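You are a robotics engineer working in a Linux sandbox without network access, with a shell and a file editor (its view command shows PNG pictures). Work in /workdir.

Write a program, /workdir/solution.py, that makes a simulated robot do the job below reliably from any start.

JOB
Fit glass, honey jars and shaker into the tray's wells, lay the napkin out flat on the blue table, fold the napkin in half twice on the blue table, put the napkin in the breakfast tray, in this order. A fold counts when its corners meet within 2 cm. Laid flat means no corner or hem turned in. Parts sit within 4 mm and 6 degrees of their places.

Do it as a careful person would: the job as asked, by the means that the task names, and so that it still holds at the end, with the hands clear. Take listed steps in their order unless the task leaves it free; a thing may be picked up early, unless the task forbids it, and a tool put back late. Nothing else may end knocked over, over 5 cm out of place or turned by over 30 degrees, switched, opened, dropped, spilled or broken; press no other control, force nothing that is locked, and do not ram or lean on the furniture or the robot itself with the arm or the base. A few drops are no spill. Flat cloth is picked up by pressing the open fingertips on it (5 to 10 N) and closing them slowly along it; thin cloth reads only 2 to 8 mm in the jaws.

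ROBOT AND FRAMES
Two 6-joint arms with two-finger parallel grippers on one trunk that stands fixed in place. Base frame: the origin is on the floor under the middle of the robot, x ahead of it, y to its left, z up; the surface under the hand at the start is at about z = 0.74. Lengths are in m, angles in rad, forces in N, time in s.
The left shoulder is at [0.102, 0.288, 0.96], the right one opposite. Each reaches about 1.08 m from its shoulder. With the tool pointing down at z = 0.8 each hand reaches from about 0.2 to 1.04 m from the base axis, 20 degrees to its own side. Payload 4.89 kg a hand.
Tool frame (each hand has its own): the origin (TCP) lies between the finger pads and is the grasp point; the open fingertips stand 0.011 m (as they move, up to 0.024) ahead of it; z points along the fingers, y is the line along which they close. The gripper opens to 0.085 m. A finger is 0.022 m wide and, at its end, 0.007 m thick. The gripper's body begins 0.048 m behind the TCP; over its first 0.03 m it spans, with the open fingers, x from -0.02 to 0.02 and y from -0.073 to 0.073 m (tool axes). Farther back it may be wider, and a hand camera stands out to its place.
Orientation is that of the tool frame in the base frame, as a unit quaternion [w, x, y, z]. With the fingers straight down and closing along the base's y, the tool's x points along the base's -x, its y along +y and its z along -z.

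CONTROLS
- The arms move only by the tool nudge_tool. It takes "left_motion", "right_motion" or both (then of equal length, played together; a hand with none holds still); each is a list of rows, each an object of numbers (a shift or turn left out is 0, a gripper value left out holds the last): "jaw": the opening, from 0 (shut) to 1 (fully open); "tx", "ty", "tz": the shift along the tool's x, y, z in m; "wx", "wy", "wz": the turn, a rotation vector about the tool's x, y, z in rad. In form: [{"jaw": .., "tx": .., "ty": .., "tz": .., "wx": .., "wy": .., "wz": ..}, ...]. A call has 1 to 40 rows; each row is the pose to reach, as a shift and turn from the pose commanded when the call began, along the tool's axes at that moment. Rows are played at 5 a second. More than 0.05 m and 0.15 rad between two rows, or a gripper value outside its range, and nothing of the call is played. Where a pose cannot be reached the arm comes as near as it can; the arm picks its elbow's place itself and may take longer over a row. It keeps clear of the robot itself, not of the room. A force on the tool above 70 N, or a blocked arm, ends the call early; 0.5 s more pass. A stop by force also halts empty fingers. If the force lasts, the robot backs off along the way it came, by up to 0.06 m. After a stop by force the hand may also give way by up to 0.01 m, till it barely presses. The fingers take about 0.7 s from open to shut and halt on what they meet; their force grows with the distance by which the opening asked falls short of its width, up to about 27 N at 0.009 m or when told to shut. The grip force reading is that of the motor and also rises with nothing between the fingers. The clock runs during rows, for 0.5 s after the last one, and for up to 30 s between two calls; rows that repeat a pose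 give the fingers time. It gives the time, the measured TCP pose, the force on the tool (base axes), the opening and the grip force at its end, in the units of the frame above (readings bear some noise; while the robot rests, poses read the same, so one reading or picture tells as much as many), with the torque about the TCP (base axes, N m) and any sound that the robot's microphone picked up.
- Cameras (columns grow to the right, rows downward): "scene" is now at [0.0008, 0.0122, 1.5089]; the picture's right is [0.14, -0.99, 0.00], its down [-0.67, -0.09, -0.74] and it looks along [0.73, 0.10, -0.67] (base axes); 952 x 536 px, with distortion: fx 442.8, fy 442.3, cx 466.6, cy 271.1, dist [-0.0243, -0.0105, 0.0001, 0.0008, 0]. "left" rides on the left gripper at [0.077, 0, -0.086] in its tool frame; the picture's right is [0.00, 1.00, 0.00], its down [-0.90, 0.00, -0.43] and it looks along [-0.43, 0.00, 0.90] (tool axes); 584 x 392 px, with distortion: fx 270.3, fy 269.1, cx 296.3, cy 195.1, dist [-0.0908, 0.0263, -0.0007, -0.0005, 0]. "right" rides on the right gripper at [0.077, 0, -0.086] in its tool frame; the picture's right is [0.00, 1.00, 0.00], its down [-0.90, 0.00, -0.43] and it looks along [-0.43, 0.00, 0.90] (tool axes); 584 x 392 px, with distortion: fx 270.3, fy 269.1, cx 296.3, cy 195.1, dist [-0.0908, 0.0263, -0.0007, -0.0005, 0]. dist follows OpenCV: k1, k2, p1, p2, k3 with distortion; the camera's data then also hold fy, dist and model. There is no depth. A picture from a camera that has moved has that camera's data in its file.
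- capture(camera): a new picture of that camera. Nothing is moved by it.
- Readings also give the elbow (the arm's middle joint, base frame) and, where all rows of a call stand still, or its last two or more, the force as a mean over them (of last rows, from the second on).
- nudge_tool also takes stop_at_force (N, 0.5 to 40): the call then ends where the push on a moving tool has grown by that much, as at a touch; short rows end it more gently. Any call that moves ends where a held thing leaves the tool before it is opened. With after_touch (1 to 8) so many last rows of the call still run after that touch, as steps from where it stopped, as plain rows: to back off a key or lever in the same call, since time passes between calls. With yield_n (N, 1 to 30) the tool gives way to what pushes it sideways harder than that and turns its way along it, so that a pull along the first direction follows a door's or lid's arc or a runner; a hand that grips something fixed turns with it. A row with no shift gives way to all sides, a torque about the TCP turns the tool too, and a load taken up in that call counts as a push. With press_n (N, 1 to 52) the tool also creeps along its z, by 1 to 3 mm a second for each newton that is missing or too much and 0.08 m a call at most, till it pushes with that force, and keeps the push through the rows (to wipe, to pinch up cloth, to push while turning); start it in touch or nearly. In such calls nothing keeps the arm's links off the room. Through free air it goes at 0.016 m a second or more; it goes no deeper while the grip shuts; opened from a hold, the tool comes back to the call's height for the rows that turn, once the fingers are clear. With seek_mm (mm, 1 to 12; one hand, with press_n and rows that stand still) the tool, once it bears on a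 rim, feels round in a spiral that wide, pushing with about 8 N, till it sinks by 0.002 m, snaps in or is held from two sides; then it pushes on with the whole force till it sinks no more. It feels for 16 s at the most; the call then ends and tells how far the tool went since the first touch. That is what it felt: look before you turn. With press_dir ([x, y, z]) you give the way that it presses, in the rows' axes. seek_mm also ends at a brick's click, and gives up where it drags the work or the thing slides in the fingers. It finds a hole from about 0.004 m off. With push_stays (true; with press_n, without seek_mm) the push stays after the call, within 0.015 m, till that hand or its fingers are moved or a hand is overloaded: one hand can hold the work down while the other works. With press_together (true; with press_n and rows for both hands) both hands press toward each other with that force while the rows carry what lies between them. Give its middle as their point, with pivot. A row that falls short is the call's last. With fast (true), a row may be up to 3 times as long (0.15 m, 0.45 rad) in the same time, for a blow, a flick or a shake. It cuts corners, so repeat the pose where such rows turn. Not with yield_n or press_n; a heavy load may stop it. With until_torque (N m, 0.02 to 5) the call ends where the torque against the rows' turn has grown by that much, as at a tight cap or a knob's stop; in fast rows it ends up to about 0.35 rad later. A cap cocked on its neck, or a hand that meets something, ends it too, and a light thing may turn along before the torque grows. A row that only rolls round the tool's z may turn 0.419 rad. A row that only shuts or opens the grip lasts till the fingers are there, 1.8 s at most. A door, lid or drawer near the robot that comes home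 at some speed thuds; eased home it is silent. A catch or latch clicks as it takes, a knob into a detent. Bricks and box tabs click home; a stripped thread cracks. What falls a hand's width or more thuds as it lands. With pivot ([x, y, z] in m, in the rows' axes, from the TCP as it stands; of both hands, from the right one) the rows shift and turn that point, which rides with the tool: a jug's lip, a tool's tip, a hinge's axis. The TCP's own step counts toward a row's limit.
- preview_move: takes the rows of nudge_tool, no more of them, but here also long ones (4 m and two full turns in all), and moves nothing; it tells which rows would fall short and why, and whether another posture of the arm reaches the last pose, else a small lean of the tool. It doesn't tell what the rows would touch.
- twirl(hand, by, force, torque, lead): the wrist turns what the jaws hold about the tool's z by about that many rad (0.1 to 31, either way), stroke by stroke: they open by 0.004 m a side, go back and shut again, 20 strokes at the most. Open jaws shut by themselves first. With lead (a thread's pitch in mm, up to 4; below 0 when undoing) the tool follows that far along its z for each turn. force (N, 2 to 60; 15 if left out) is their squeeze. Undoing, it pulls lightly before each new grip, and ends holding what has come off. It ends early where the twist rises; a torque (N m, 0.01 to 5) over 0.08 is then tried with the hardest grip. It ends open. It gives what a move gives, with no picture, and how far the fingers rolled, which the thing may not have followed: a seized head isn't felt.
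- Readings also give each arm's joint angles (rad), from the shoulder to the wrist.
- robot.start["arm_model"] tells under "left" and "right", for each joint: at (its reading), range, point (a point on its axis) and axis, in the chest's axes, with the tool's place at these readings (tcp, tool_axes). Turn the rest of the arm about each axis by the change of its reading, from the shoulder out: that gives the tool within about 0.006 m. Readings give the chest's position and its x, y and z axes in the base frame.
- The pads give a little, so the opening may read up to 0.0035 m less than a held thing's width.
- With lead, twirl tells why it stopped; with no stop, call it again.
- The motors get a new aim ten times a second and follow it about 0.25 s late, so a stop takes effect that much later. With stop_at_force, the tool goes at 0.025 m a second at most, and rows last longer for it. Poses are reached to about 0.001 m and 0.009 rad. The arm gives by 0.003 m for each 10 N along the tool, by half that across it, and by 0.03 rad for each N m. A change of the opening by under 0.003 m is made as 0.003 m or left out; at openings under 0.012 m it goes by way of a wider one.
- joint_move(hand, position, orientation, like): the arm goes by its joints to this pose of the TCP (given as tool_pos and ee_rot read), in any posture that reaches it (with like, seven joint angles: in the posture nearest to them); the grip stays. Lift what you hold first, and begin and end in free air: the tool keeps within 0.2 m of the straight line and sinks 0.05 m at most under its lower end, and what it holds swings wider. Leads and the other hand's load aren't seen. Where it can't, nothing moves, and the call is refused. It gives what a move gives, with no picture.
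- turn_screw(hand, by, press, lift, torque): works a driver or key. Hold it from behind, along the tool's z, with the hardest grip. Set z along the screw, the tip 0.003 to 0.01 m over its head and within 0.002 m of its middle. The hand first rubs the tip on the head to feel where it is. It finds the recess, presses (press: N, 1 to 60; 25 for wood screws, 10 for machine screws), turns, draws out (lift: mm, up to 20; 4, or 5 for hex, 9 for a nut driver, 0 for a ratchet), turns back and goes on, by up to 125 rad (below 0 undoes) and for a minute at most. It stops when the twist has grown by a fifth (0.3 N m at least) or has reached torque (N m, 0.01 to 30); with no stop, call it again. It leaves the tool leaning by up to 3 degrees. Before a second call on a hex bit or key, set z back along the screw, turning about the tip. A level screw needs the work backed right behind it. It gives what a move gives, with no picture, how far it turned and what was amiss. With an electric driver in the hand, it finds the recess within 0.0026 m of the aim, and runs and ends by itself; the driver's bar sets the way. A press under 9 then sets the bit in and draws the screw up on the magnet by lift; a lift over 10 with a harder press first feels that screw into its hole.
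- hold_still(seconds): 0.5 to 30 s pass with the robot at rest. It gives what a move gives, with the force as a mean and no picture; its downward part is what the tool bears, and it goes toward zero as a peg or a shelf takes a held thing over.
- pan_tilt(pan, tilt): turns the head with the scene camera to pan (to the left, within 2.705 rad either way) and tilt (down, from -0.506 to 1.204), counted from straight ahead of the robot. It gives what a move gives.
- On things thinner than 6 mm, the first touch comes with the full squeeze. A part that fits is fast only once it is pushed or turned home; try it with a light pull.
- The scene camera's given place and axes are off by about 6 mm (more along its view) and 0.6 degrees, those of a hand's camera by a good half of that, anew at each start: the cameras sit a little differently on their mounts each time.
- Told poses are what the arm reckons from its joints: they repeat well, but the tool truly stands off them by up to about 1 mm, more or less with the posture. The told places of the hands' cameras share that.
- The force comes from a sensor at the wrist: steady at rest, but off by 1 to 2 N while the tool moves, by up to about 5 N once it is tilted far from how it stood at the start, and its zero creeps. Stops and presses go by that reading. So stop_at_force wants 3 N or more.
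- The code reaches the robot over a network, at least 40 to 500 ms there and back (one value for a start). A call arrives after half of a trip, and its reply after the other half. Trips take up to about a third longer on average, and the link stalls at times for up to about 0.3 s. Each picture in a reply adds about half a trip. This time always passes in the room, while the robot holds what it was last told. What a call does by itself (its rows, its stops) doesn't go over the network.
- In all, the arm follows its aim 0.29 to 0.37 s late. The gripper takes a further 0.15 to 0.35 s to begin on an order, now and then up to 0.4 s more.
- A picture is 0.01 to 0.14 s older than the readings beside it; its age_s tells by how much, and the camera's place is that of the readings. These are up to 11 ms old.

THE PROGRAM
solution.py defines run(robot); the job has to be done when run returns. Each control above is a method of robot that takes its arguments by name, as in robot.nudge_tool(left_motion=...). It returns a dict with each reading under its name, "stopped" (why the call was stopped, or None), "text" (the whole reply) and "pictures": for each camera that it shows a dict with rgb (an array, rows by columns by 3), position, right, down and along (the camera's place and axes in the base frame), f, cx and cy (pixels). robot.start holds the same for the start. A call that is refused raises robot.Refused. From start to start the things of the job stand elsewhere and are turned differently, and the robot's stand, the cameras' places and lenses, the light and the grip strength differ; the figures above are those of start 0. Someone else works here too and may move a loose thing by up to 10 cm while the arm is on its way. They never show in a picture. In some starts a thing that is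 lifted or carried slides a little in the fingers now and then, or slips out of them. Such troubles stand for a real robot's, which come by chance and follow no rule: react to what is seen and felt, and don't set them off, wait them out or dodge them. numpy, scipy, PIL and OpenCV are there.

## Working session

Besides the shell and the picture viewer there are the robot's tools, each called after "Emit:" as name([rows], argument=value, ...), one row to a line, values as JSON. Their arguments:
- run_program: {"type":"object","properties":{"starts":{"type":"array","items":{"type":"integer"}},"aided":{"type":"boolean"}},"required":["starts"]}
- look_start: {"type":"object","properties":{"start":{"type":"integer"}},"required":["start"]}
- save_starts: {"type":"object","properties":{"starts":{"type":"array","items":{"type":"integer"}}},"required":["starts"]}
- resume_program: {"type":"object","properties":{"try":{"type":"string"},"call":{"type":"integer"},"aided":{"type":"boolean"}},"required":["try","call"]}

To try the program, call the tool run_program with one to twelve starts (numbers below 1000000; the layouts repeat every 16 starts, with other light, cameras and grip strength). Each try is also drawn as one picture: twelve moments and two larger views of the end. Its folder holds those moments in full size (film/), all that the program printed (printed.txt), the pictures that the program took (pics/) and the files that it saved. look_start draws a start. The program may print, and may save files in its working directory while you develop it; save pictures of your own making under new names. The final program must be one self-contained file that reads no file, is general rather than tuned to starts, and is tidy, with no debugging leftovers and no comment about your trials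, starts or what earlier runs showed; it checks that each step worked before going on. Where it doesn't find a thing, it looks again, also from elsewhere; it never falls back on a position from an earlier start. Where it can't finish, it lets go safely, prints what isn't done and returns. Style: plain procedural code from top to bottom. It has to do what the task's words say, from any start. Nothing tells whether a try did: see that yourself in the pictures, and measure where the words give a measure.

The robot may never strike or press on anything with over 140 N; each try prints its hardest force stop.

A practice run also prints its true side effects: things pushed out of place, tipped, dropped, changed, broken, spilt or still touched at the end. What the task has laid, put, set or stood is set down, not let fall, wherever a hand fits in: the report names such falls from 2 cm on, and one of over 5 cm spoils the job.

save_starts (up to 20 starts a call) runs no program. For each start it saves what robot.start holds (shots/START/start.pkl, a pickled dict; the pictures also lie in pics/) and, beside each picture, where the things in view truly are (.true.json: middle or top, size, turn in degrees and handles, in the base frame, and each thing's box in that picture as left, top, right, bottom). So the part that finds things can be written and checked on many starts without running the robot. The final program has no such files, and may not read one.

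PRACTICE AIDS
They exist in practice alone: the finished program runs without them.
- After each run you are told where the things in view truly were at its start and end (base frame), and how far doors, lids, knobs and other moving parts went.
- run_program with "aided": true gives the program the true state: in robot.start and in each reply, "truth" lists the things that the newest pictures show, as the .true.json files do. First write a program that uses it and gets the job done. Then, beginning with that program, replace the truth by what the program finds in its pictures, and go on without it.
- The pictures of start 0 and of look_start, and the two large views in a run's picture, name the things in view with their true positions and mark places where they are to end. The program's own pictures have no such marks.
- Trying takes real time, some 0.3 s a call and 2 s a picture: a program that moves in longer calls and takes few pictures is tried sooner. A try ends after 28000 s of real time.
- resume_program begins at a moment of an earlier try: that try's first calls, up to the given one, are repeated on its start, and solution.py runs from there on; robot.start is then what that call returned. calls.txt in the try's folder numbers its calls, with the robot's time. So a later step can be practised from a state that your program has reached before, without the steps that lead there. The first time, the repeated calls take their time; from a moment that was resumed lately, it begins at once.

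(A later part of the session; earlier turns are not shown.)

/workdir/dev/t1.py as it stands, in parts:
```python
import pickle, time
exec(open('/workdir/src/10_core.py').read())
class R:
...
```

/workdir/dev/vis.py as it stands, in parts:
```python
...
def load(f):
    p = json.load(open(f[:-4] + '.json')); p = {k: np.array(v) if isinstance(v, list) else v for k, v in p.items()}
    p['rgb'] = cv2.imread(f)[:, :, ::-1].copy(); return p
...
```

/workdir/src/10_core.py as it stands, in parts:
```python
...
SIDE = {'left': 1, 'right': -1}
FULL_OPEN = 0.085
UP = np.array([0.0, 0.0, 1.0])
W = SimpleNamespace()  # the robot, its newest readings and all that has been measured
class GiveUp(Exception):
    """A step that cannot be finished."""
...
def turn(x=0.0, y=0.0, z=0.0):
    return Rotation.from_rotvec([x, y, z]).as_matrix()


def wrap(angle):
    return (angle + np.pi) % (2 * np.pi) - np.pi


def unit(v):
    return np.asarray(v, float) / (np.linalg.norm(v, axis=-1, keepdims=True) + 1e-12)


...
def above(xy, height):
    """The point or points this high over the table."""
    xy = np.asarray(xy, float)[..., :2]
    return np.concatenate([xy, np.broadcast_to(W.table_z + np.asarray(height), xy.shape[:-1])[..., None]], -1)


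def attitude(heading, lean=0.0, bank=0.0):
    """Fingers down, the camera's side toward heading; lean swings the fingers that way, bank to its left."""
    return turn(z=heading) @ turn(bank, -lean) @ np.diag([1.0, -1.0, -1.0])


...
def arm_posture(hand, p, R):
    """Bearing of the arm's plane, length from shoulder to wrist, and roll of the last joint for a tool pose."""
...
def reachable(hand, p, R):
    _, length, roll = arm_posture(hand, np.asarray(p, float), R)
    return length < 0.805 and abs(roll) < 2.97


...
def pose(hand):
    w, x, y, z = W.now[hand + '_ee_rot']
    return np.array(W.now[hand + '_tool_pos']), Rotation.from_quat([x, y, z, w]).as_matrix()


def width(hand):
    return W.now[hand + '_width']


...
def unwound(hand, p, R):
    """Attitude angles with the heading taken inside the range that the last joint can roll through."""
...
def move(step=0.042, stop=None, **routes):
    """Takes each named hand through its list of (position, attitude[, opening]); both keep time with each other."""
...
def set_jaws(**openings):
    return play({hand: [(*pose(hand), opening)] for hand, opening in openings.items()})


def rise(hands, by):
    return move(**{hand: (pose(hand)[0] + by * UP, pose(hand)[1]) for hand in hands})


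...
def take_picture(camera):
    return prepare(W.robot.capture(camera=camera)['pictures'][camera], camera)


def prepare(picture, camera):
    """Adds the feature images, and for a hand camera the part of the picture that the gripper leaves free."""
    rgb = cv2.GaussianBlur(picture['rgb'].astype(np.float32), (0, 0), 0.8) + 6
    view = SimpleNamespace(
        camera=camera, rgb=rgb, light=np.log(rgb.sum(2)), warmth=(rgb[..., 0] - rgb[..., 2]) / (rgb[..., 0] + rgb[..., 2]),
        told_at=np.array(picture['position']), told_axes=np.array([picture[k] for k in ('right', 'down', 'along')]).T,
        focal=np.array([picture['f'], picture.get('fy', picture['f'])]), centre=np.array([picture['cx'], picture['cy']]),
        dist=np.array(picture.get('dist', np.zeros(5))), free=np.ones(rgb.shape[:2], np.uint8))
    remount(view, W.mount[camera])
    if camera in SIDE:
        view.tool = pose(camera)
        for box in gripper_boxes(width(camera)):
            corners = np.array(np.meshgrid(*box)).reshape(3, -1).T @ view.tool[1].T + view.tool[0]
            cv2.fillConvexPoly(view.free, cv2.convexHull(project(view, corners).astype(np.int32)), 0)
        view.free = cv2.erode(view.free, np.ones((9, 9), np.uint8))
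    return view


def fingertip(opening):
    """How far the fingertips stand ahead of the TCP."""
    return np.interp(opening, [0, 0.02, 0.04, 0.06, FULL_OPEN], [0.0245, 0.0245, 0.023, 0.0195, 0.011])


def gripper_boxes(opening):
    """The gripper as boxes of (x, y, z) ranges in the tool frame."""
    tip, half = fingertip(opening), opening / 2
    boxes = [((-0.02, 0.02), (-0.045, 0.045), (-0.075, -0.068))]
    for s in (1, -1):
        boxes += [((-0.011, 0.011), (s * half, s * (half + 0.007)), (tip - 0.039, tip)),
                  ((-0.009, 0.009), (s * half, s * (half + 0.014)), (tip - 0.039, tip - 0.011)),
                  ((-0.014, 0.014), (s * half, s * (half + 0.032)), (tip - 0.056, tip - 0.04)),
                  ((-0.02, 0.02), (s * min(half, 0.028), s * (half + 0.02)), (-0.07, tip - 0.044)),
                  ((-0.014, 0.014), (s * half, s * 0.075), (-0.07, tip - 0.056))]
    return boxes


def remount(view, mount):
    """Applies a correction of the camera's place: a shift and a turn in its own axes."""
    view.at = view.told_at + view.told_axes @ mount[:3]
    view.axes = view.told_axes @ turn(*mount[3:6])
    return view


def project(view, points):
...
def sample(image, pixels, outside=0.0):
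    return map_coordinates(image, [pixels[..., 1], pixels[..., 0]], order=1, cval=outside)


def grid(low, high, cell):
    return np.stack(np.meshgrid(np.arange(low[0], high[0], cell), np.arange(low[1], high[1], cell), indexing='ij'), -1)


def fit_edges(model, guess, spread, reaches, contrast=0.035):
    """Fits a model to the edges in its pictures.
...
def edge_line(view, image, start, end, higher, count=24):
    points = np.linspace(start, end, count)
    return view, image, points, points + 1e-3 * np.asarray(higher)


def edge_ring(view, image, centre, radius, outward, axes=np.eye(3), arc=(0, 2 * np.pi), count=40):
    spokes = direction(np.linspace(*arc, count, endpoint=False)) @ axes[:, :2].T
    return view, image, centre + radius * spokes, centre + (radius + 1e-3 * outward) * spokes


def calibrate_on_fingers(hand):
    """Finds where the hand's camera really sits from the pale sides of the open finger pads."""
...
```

View /workdir/v/a.png

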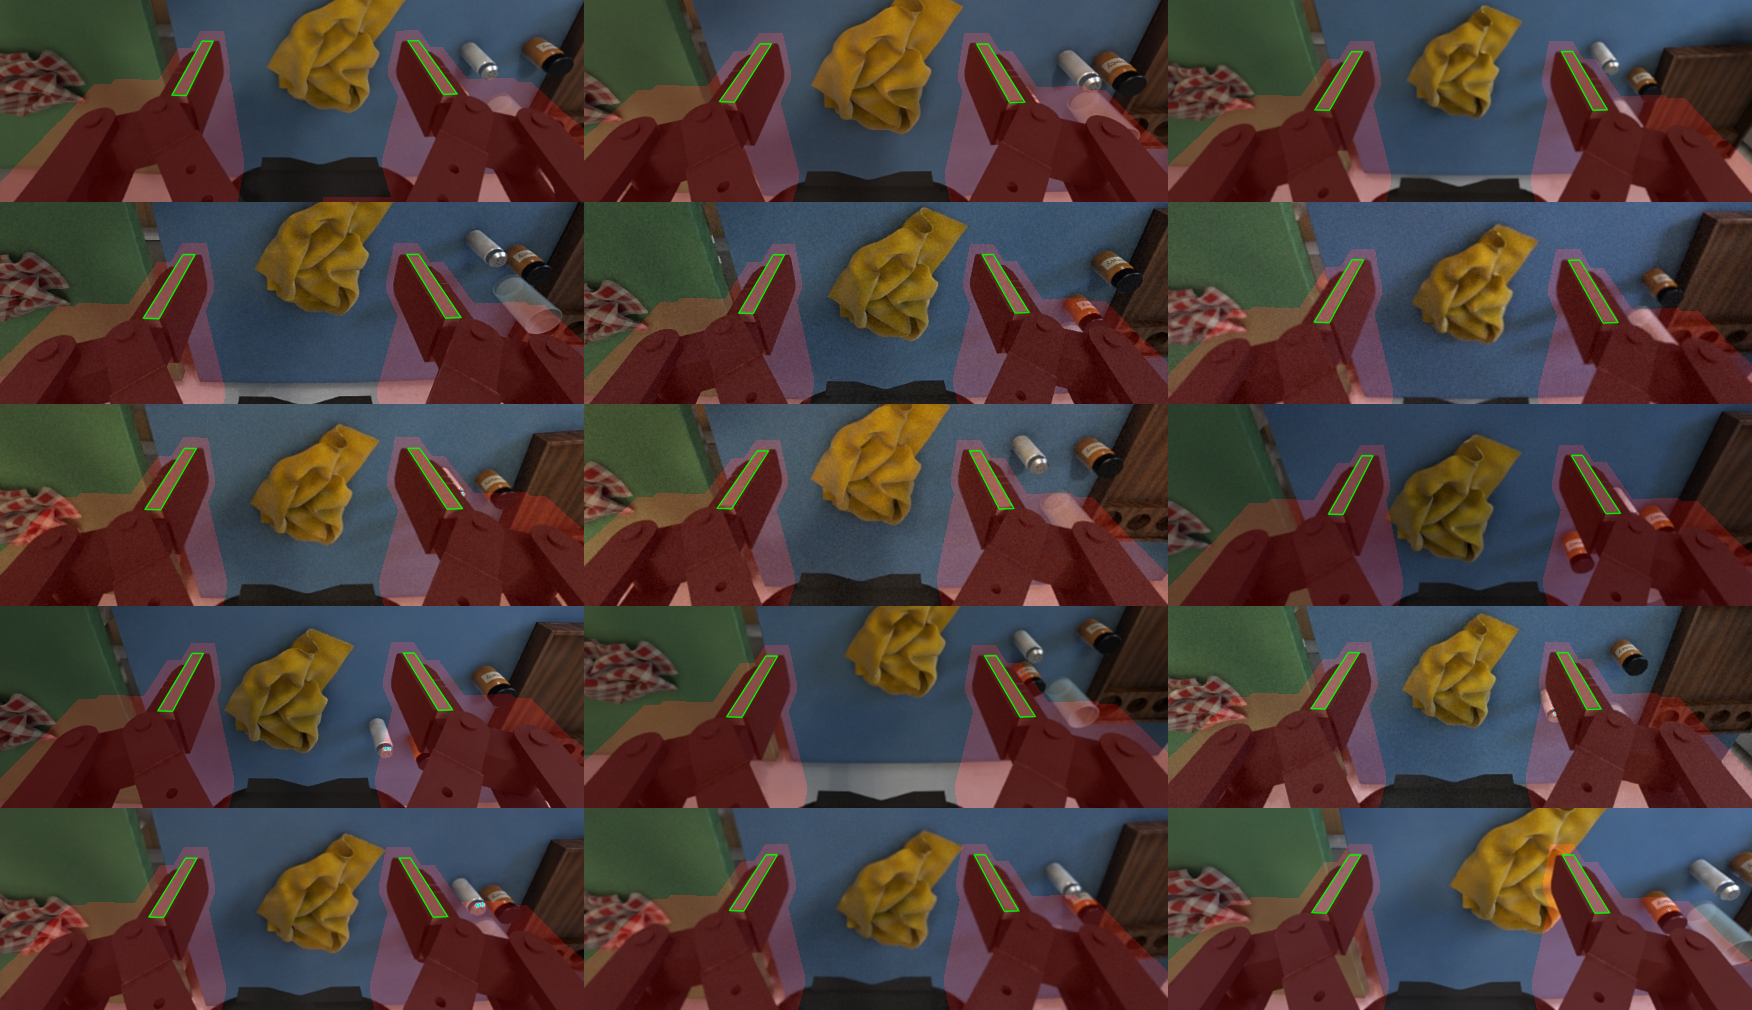

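```bash
cd /workdir/src; python3 - <<'E'
s=open('10_core.py').read()
s=s.replace("boxes = [((-0.02, 0.02), (-0.045, 0.045), (-0.075, -0.068))]","boxes = [((-0.02, 0.02), (-0.025, 0.025), (-0.07, -0.048))]")
s=s.replace("(s * min(half, 0.028), s * (half + 0.02))","(s * min(half, 0.032), s * (half + 0.02))")
open('10_core.py','w').write(s)
E
cat > 20_tray.py <<'E'


# ---------------------------------------------------------------- table and tray

TRAY_SIZE, TRAY_RIM, TRAY_FLOOR = np.array([0.332, 0.26]), 0.03, 0.006
WELL_ROW, WELL_TOP = 0.12, 0.0235
WELLS = (('glass', -0.0862, 0.029), ('honey jar', -0.0191, 0.022), ('honey jar', 0.042, 0.022), ('shaker', 0.097, 0.016))


def is_blue(view):
    return (view.warmth < -0.12) & (view.rgb[..., 2] > 1.08 * view.rgb[..., 1])


def is_yellow(view):
    return (view.rgb[..., 1] > 1.75 * view.rgb[..., 2]) & (view.rgb[..., 0] > 0.92 * view.rgb[..., 1]) & (view.rgb[..., 1] > 0.66 * view.rgb[..., 0])


def seen_from_above(view, image, cells, height=0.0):
    """The image as a map over the given table cells, 0 where the camera does not see."""
    return sample(image.astype(np.float32) * view.free, project(view, above(cells, height)))


def find_table(view):
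    """Near and far corner of the blue table top."""
    cells = grid((0.35, -0.9), (1.5, 1.0), 0.005)
    blue = cv2.morphologyEx((seen_from_above(view, is_blue(view), cells) > 0.5).astype(np.uint8), cv2.MORPH_OPEN, np.ones((3, 3)))
    count, labels, stats, _ = cv2.connectedComponentsWithStats(blue)
    if count < 2 or stats[1:, 4].max() < 4000:
        return None
    top = labels == 1 + stats[1:, 4].argmax()
    xs, ys = cells[top.sum(1) > 50, 0, 0], cells[0, top.sum(0) > 16, 1]
    return np.array([[xs[0], ys[0]], [xs[-1], ys[-1]]])


def on_table(xy, margin=0.0):
    return ((xy[..., :2] > W.table[0] + margin) & (xy[..., :2] < W.table[1] - margin)).all(-1)


def spot_tray(view):
    """Rough (x, y, turn) of the tray: the rectangle that holds most wood and has most blue round it."""
    cells = grid(W.table[0] - 0.05, W.table[1] + 0.05, 0.005)
    wood = seen_from_above(view, (view.warmth > 0.05) & ~is_yellow(view), cells, 0.025) * on_table(cells, -0.02)
    evidence = (wood - seen_from_above(view, is_blue(view), cells, 0.025)).astype(np.float32)
    offsets, best = grid((-0.25, -0.25), (0.251, 0.251), 0.005), (0.0, None)
    for yaw in np.radians(np.arange(-45, 46, 2.5)):
        beyond = (abs(offsets @ turn(z=yaw)[:2, :2]) - TRAY_SIZE / 2).max(-1)
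        score = cv2.filter2D(evidence, -1, (beyond < 0) - 1.0 * ((beyond > 0) & (beyond < 0.02)), borderType=cv2.BORDER_CONSTANT)
        if score.max() > best[0]:
            best = score.max(), np.r_[cells.reshape(-1, 2)[score.argmax()], yaw]
    return best[1] if best[0] * 0.005 ** 2 > 0.4 * TRAY_SIZE.prod() else None


def tray_point(tray, along, across):
    return tray[:2] + turn(z=tray[2])[:2, :2] @ [along, across]


def tray_curves(view, tray, wells):
    """The tray's outline and the rims of the given wells."""
    curves, axes = [], turn(z=tray[2])
    for k, s in ((0, 1), (0, -1), (1, 1), (1, -1)):
        outward, half = s * axes[:, k], 0.45 * TRAY_SIZE[1 - k] * axes[:, 1 - k]
        middle = above(tray[:2], 0.0) + outward * TRAY_SIZE[k] / 2
        middle[2] += TRAY_RIM * ((view.told_at - middle) @ outward < 0)
        curves.append(edge_line(view, view.warmth, middle - half, middle + half, -outward, 32))
    for k in wells:
        curves.append(edge_ring(view, view.light, above(tray_point(tray, WELL_ROW, WELLS[k][1]), WELL_TOP), WELLS[k][2], 1))
    return curves


def fit_tray(view, guess, reaches=(8, 4, 2)):
    """The tray's (x, y, turn) to a fraction of a millimetre, or None if it is not near the guess."""
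    empty = [k for k in range(len(WELLS)) if k not in W.filled]
    tray, on_edge, in_sight = fit_edges(lambda x: tray_curves(view, x, empty), guess, [0.02, 0.02, 0.1], reaches)
    outline_fits = on_edge[:2].sum() >= 14 and on_edge[2:4].sum() >= 12 and on_edge[:4].sum() > 0.55 * in_sight[:4].sum()
    return tray if outline_fits else None


def view_from(hand, xy, height, heading, lean):
    """Puts the hand's camera at this height over xy, or as near as the arm reaches, and takes a picture."""
    R = attitude(heading, lean)
    p = above(xy, height) - R @ [0.077, 0, -0.086]
    while arm_posture(hand, p, R)[1] > 0.8:
        p[:2] -= 0.01 * unit(p[:2] - W.shoulder[hand][:2])
    move(**{hand: (p, R, FULL_OPEN)})
    return take_picture(hand)


def find_tray():
    """Looks for the tray with the head, then measures it with the left hand's camera."""
    for attempt in range(3):
        rough = spot_tray(take_picture('scene'))
        centre = rough[:2] if rough is not None else W.table.mean(0) + [0, 0.3 - 0.2 * attempt]
        view = view_from('left', centre + [-0.03 - 0.03 * attempt, 0.0], 0.34 + 0.02 * attempt, -0.2, 0.6)
        rough = spot_tray(view)
        tray = None if rough is None else fit_tray(view, rough)
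        if tray is not None:
            W.tray = tray
            return view
    raise GiveUp('the tray was not found')


def calibrate_on_tray():
    """Refines the left camera's place and the table's height from views of the tray taken from different sides."""
    for _ in range(3):
        rough = spot_tray(take_picture('scene'))
        centre = rough[:2] if rough is not None else W.table.mean(0)
        views = [view_from('left', centre + [-0.15, 0.0], 0.33, np.pi, 0.0), find_tray()]
        views.append(view_from('left', tray_point(W.tray, 0.07, 0.0), 0.2, -0.25, 0.55))
        guess = np.r_[W.mount['left'], W.tray, W.table_z]

        def model(x):
            W.table_z = x[9]
            return [curve for view in views for curve in tray_curves(remount(view, x[:6]), x[6:9], range(len(WELLS)))]

        x, on_edge, in_sight = fit_edges(model, guess, [0.001] * 3 + [0.006] * 3 + [0.02, 0.02, 0.1, 0.005], (8, 4, 2, 2))
        if (on_edge.reshape(len(views), -1).sum(1) > 0.5 * in_sight.reshape(len(views), -1).sum(1)).all():
            W.mount['left'], W.tray, W.table_z = x[:6], x[6:9], x[9]
            return
        W.table_z = guess[9]
    raise GiveUp('the tray could not be measured')
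E
cat > ../dev/t2.py <<'E'
import pickle, time, json
exec(open('/workdir/src/10_core.py').read()); exec(open('/workdir/src/20_tray.py').read())
class R:
    def capture(s,camera): return st
W.robot=R(); ims=[]
for i in range(16):
    st=pickle.load(open(f'/workdir/shots/{i}/start.pkl','rb')); W.now=st; W.mount={k:np.zeros(6) for k in ('left','right','scene')}; W.table_z=.74
    t=time.time(); v=take_picture('scene'); W.table=find_table(v); tr=spot_tray(v)
    T=[t for t in json.load(open(f'/workdir/shots/{i}/pics/000_scene.true.json'))['things'] if t['name']=='breakfast tray'][0]
    print(i,W.table.round(3).ravel(),None if tr is None else (tr[:2]-T['centre'][:2]).round(3),None if tr is None else round(np.degrees(wrap(tr[2]-np.radians(T['yaw'])-np.pi)),1),round(time.time()-t,1))
    im=st['pictures']['scene']['rgb'].copy(); im[is_blue(v)]=(0,0,255); im[is_yellow(v)]=(255,255,0); ims.append(cv2.resize(im,None,fx=.5,fy=.5))
cv2.imwrite('/workdir/v/a.png',np.vstack([np.hstack(ims[k:k+4]) for k in range(0,16,4)])[:,:,::-1])
E
python3 ../dev/t2.py
```

```text
0 [ 0.575 -0.375  1.16   0.57 ] [-0.018 -0.003] 0.0 0.1
1 [ 0.585 -0.365  1.17   0.575] [-0.019  0.   ] 0.0 0.1
2 [ 0.585 -0.37   1.17   0.57 ] [ 0.001 -0.005] 0.5 0.1
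3 [ 0.585 -0.385  1.185  0.57 ] [-0.015 -0.015] 1.0 0.1
4 [ 0.585 -0.375  1.175  0.58 ] [-0.02  -0.004] 0.5 0.1
5 [ 0.59  -0.37   1.18   0.575] [0.001 0.005] 0.0 0.1
6 [ 0.595 -0.375  1.175  0.54 ] [-0.016 -0.011] -1.5 0.1
7 [ 0.6   -0.38   1.185  0.57 ] [-0.006 -0.008] 3.0 0.1
8 [ 0.58 -0.51  1.18  0.56] [-0.008 -0.014] 2.0 0.1
9 [ 0.575 -0.49   1.16   0.555] [-0.025 -0.019] 2.0 0.1
10 [ 0.59  -0.37   1.175  0.565] [-0.014 -0.008] 1.0 0.1
11 [ 0.59  -0.365  1.17   0.58 ] [-0.012  0.   ] 0.0 0.1
12 [ 0.59 -0.38  1.19  0.58] [-0.01   0.001] -1.0 0.1
13 [ 0.59  -0.385  1.19   0.565] [-0.015 -0.013] -1.5 0.1
14 [ 0.575 -0.38   1.165  0.57 ] [-0.021 -0.007] 0.0 0.1
15 [ 0.585 -0.645  1.35   0.565] [-0.005 -0.006] 1.0 0.1
```

View /workdir/v/a.png

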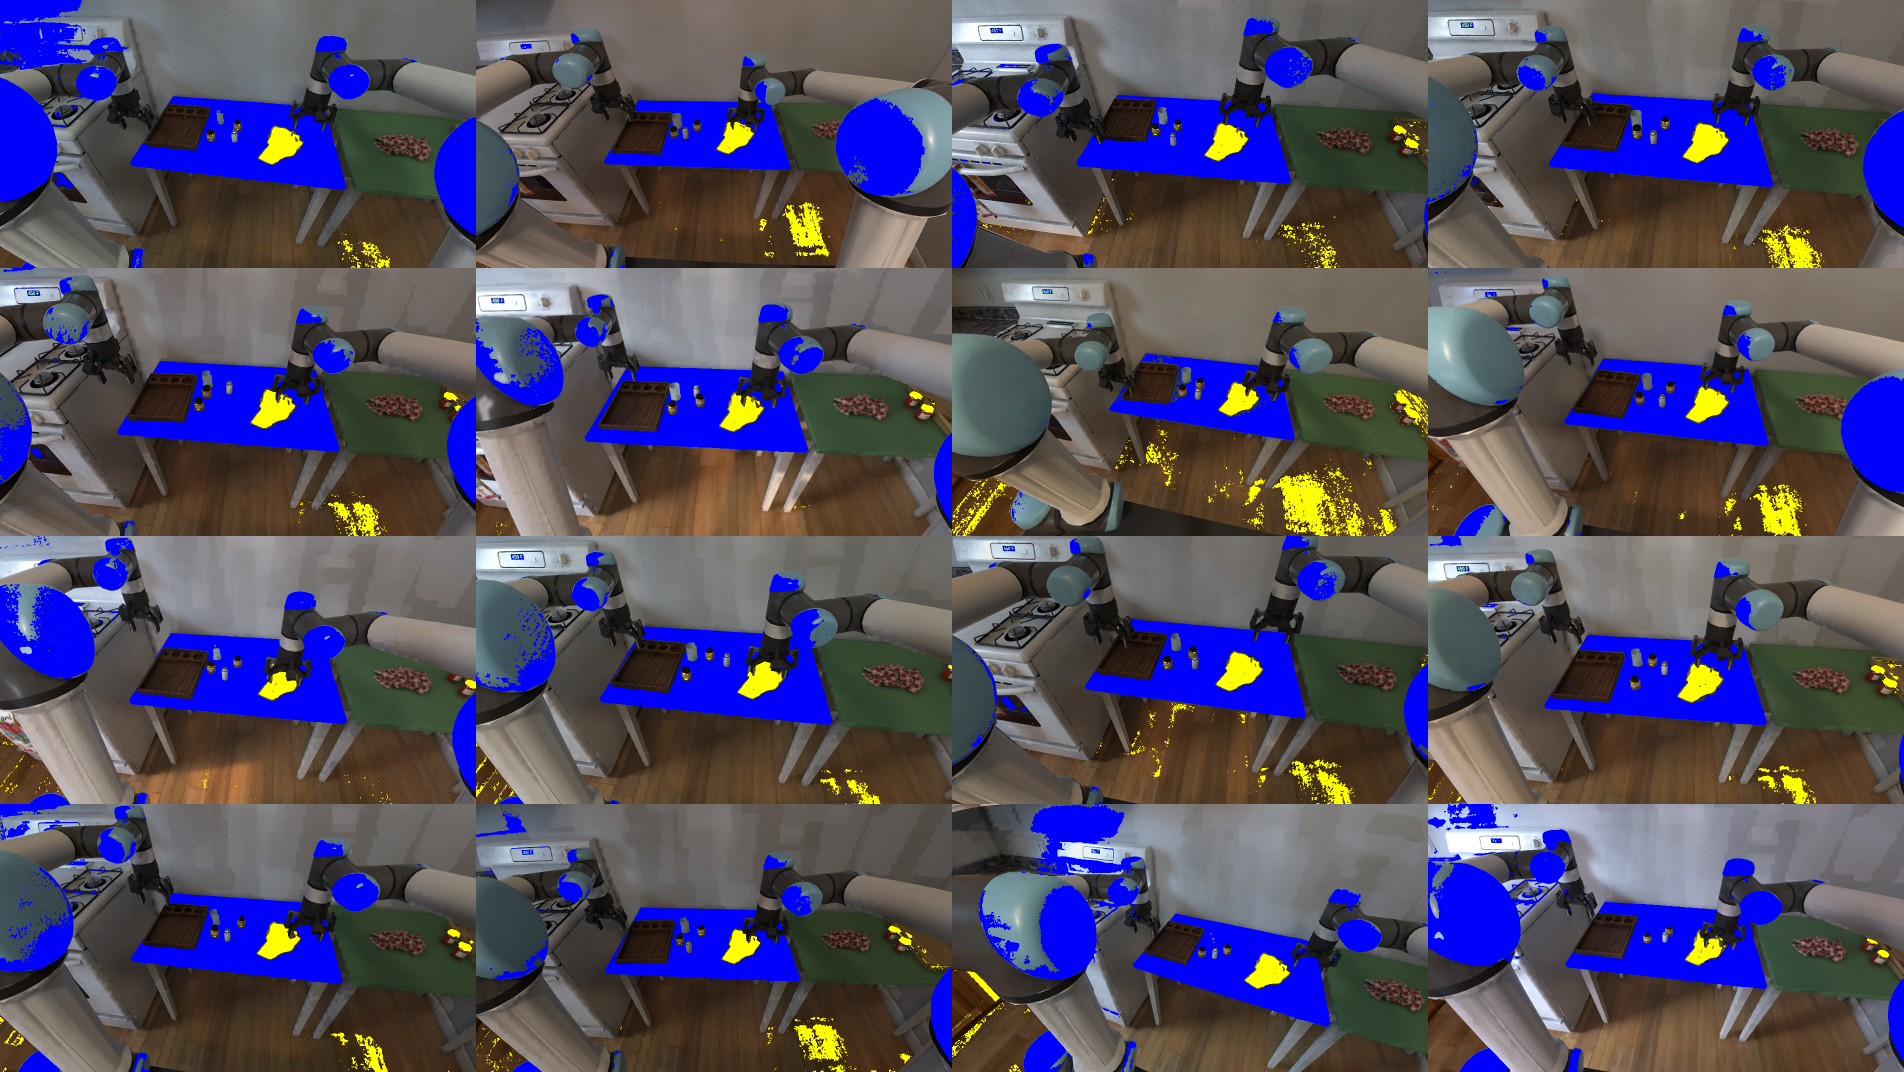

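```bash
cd /workdir/src; python3 - <<'E'
s=open('10_core.py').read()
s=s.replace("""    rgb = cv2.GaussianBlur(picture['rgb'].astype(np.float32), (0, 0), 0.8) + 6
""","""    rgb = cv2.GaussianBlur(picture['rgb'].astype(np.float32), (0, 0), 0.8) * W.gain[camera] + 6
""")
s=s.replace("""def fingertip(opening):""",'''def balance_colours(camera):
    """Sets the camera's colour gains so that the blue table always looks the same."""
    W.gain[camera] = np.ones(3, np.float32)
    view = take_picture(camera)
    bluest = view.rgb[view.warmth < min(-0.08, 0.7 * np.percentile(view.warmth, 3))] - 6
    if len(bluest) > 5000:
        gain = np.array([0.48, 0.74, 1.0]) / np.median(bluest, 0)
        W.gain[camera] = np.clip(gain / gain.mean(), 0.75, 1.33).astype(np.float32)


def fingertip(opening):''')
open('10_core.py','w').write(s)
E
cat > 30_items.py <<'E'


# ---------------------------------------------------------------- glass, jars and shaker

# radius, height, and the height at which the thing is held
SHAPE = {'glass': (0.028, 0.085, 0.068), 'honey jar': (0.021, 0.06, 0.053), 'shaker': (0.015, 0.067, 0.054)}


def well_place(k):
    return tray_point(W.tray, WELL_ROW, WELLS[k][1])


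def standing_things(without=None):
    """Everything that stands on the table or in a well, as (xy, radius, top)."""
    things = [(xy, *SHAPE[kind][:2]) for kind, xy in W.loose if xy is not without]
    return things + [(well_place(k), SHAPE[WELLS[k][0]][0], SHAPE[WELLS[k][0]][1] + TRAY_FLOOR) for k in W.filled]


def finger_room(p, R, openings, things):
    """The least gap between the gripper, at these openings, and the standing things."""
    boxes = [box for opening in openings for box in gripper_boxes(opening)]
    points = np.concatenate([np.array(np.meshgrid(*[np.linspace(*span, 4) for span in box])).reshape(3, -1).T for box in boxes])
    points = points @ R.T + p
    return min([np.maximum(np.linalg.norm(points[:, :2] - xy, axis=1) - radius, points[:, 2] - W.table_z - top).min()
                for xy, radius, top in things], default=1.0)


def best_heading(p, lean, openings, things):
    """The heading of the left hand at p that it reaches and that leaves the fingers most room, and that room."""
    options = [(min(finger_room(p, attitude(heading, lean), openings, things), 0.014) - 0.002 * abs(heading + 0.4), heading)
               for heading in np.arange(-2.0, 0.3, 0.1)
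               if all(reachable('left', p + lift * UP, attitude(heading, lean)) for lift in (0.0, 0.06))
               and unwound('left', p, attitude(heading, lean))[0] > arm_posture('left', p, attitude(heading, lean))[0] + np.pi]
    return max(options, default=(-1.0, 0.0))


def plan_grip(kind, xy, well):
    """One lean of the hand for both ends of the way, and the headings at the thing and at the well."""
    radius, _, held_at = SHAPE[kind]
    plans = []
    for lean in (0.45, 0.55, 0.65, 0.75, 0.85):
        room_here, here = best_heading(above(xy, held_at), lean, [2 * radius + 0.02], standing_things(xy))
        room_there, there = best_heading(above(well_place(well), held_at + TRAY_FLOOR), lean, [2 * radius + 0.009], standing_things(xy))
        plans.append((min(room_here, room_there) - 0.01 * lean, lean, here, there))
    return max(plans)


def carrying_way(start, end, radius, things):
    """A turning point and a height for the foot that keep a carried thing clear of the rest, and low if possible."""
    def in_the_way(via):
        way = np.r_[np.linspace(start, via, 30), np.linspace(via, end, 30)]
        return [top for xy, r, top in things
                if np.linalg.norm(way - xy, axis=1).min() < min(radius + r + 0.025, *(np.linalg.norm(e - xy) - 0.001 for e in (start, end)))]

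    vias = [(start + end) / 2, *(start + grid((-0.18, -0.09), (0.181, 0.27), 0.03).reshape(-1, 2))]
    via = min((via for via in vias if on_table(via, 0.05) and via[0] < max(start[0], end[0])),
              key=lambda via: np.linalg.norm(via - start) + np.linalg.norm(end - via) + 10 * max(in_the_way(via), default=0.0))
    return via, max(in_the_way(via) + [TRAY_RIM]) + 0.018


def settle(hand, p, R):
    """Goes to a pose and takes out what the first move left over."""
    stopped = move(**{hand: (p, R)})
    if not stopped and np.linalg.norm(pose(hand)[0] - p) > 0.0006:
        stopped = move(**{hand: (p, R)})
    return stopped
E
cat > ../dev/x1.py <<'E'

def truth_items():
    names = {'juice glass': 'glass', 'honey jar': 'honey jar', 'salt shaker': 'shaker'}
    return [(names[t['name']], np.array(t['centre'][:2]), t['foot_top_z'][0], t['tilt']) for t in W.truth if t['name'] in names]

LOG = []
def take_picture(camera, tag=''):
    r = W.robot.capture(camera=camera); W.truth = r.get('truth')
    v = prepare(r['pictures'][camera], camera)
    import pickle
    LOG.append(dict(tag=tag, camera=camera, pic=r['pictures'][camera], truth=W.truth, now={k: x for k, x in W.now.items() if k not in ('pictures', 'truth')},
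                    state={k: x for k, x in vars(W).items() if k not in ('robot', 'now', 'truth')}))
    LOG[-1] = pickle.loads(pickle.dumps(LOG[-1]))
    return v

def run(robot):
    import pickle, time
    try:
        run1(robot)
    finally:
        pickle.dump(LOG, open('log.pkl', 'wb'))

def run1(robot):
    W.robot, W.now = robot, dict(robot.start)
    W.shoulder = {h: np.array(W.now['chest position']) + robot.start['arm_model'][h]['point'][0] for h in SIDE}
    W.mount = {c: np.zeros(6) for c in ('left', 'right', 'scene')}; W.gain = {}; W.table_z = 0.74; W.filled = []; W.loose = []
    balance_colours('right'); calibrate_on_fingers('right')
    move(right=([0.5, -0.5, 1.05], attitude(np.pi), FULL_OPEN), left=([0.55, 0.42, 1.05], attitude(np.pi), FULL_OPEN))
    balance_colours('scene'); W.table = find_table(take_picture('scene'))
    move(left=([0.68, 0.3, 1.0], attitude(np.pi), FULL_OPEN))
    balance_colours('left'); calibrate_on_fingers('left')
    print('gain', W.gain, 'table', W.table.ravel(), 'mount', W.mount['left'].round(4), W.mount['right'].round(4))
    calibrate_on_tray()
    T = [t for t in W.truth if t['name'] == 'breakfast tray'][0]
    print('mount', W.mount['left'].round(4), 'tray', W.tray.round(4), T['centre'], T['yaw'], 'z', round(W.table_z, 4), 'clock', W.now['clock'])
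    for well, (kind, _, _) in enumerate(WELLS):
        R = attitude(-0.35, 0.65); move(left=(above([0.74, 0.16], 0.36) - R @ [0.077, 0, -0.086], R, FULL_OPEN)); take_picture('left', 'survey')
        W.loose = [(k, xy) for k, xy, z, t in truth_items() if z < 0.743]
        print('loose', W.loose)
        xy = max((xy for k, xy in W.loose if k == kind), key=lambda xy: xy[1])
        radius, height, held_at = SHAPE[kind]
        room, lean, here, there = plan_grip(kind, xy, well); print(kind, 'plan', np.round([room, lean, here, there], 3))
        R = attitude(here, lean)
        move(left=(above(xy, 0.13), R, 2 * radius + 0.02)); take_picture('left', 'hover ' + kind)
        new = min((q for k, q, z, t in truth_items() if k == kind), key=lambda q: np.linalg.norm(q - xy))
        if np.linalg.norm(new - xy) > 0.003:
            print('MOVED', xy, new); xy[:] = new
            room, lean, here, there = plan_grip(kind, xy, well); R = attitude(here, lean); move(left=(above(xy, 0.13), R))
        print(move(left=(above(xy, held_at + 0.035), R)), move(left=(above(xy, held_at), R), stop=8)); take_picture('left', 'round ' + kind)
        set_jaws(left=0.0); print('width', width('left'), W.now['left_grasp_force'], pose('left')[0] - above(xy, held_at))
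        offset = pose('left')[1].T @ (above(xy, 0) - pose('left')[0]); offset[1] = 0
        via, foot = carrying_way(xy, well_place(well), radius, standing_things(xy)); print('via', via, foot)
        R2 = attitude(there, lean)
        print(move(left=[(above(xy, held_at + foot), R), (above(via, held_at + foot), attitude((here + there) / 2, lean)), (above(well_place(well), held_at + foot), R2)]), width('left'))
        v = take_picture('left', 'held ' + kind); tr = fit_tray(v, W.tray); print('tray again', None if tr is None else (tr - W.tray).round(4), truth_items())
        if tr is not None: W.tray = tr
        settle('left', above(well_place(well), WELL_TOP + 0.005) - R2 @ offset, R2)
        v = take_picture('left', 'low ' + kind); tr = fit_tray(v, W.tray); print('tray again', None if tr is None else (tr - W.tray).round(4), 'tool err', (pose('left')[0] + pose('left')[1] @ offset - above(well_place(well), WELL_TOP + 0.005)).round(4))
        print(move(left=(pose('left')[0] - 0.03 * UP, pose('left')[1]), step=0.003, stop=5), 'foot', (pose('left')[0] + pose('left')[1] @ offset)[2] - W.table_z, W.now['left_ft_force'])
        set_jaws(left=2 * radius + 0.009); rise(['left'], 0.07); W.filled.append(well); W.loose = [t for t in W.loose if t[1] is not xy]
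        take_picture('left', 'placed ' + kind); print(truth_items(), well_place(well), 'clock', W.now['clock'])
E
cd ..; cat src/[123]*.py dev/x1.py > solution.py
```

```text
(no output)
```

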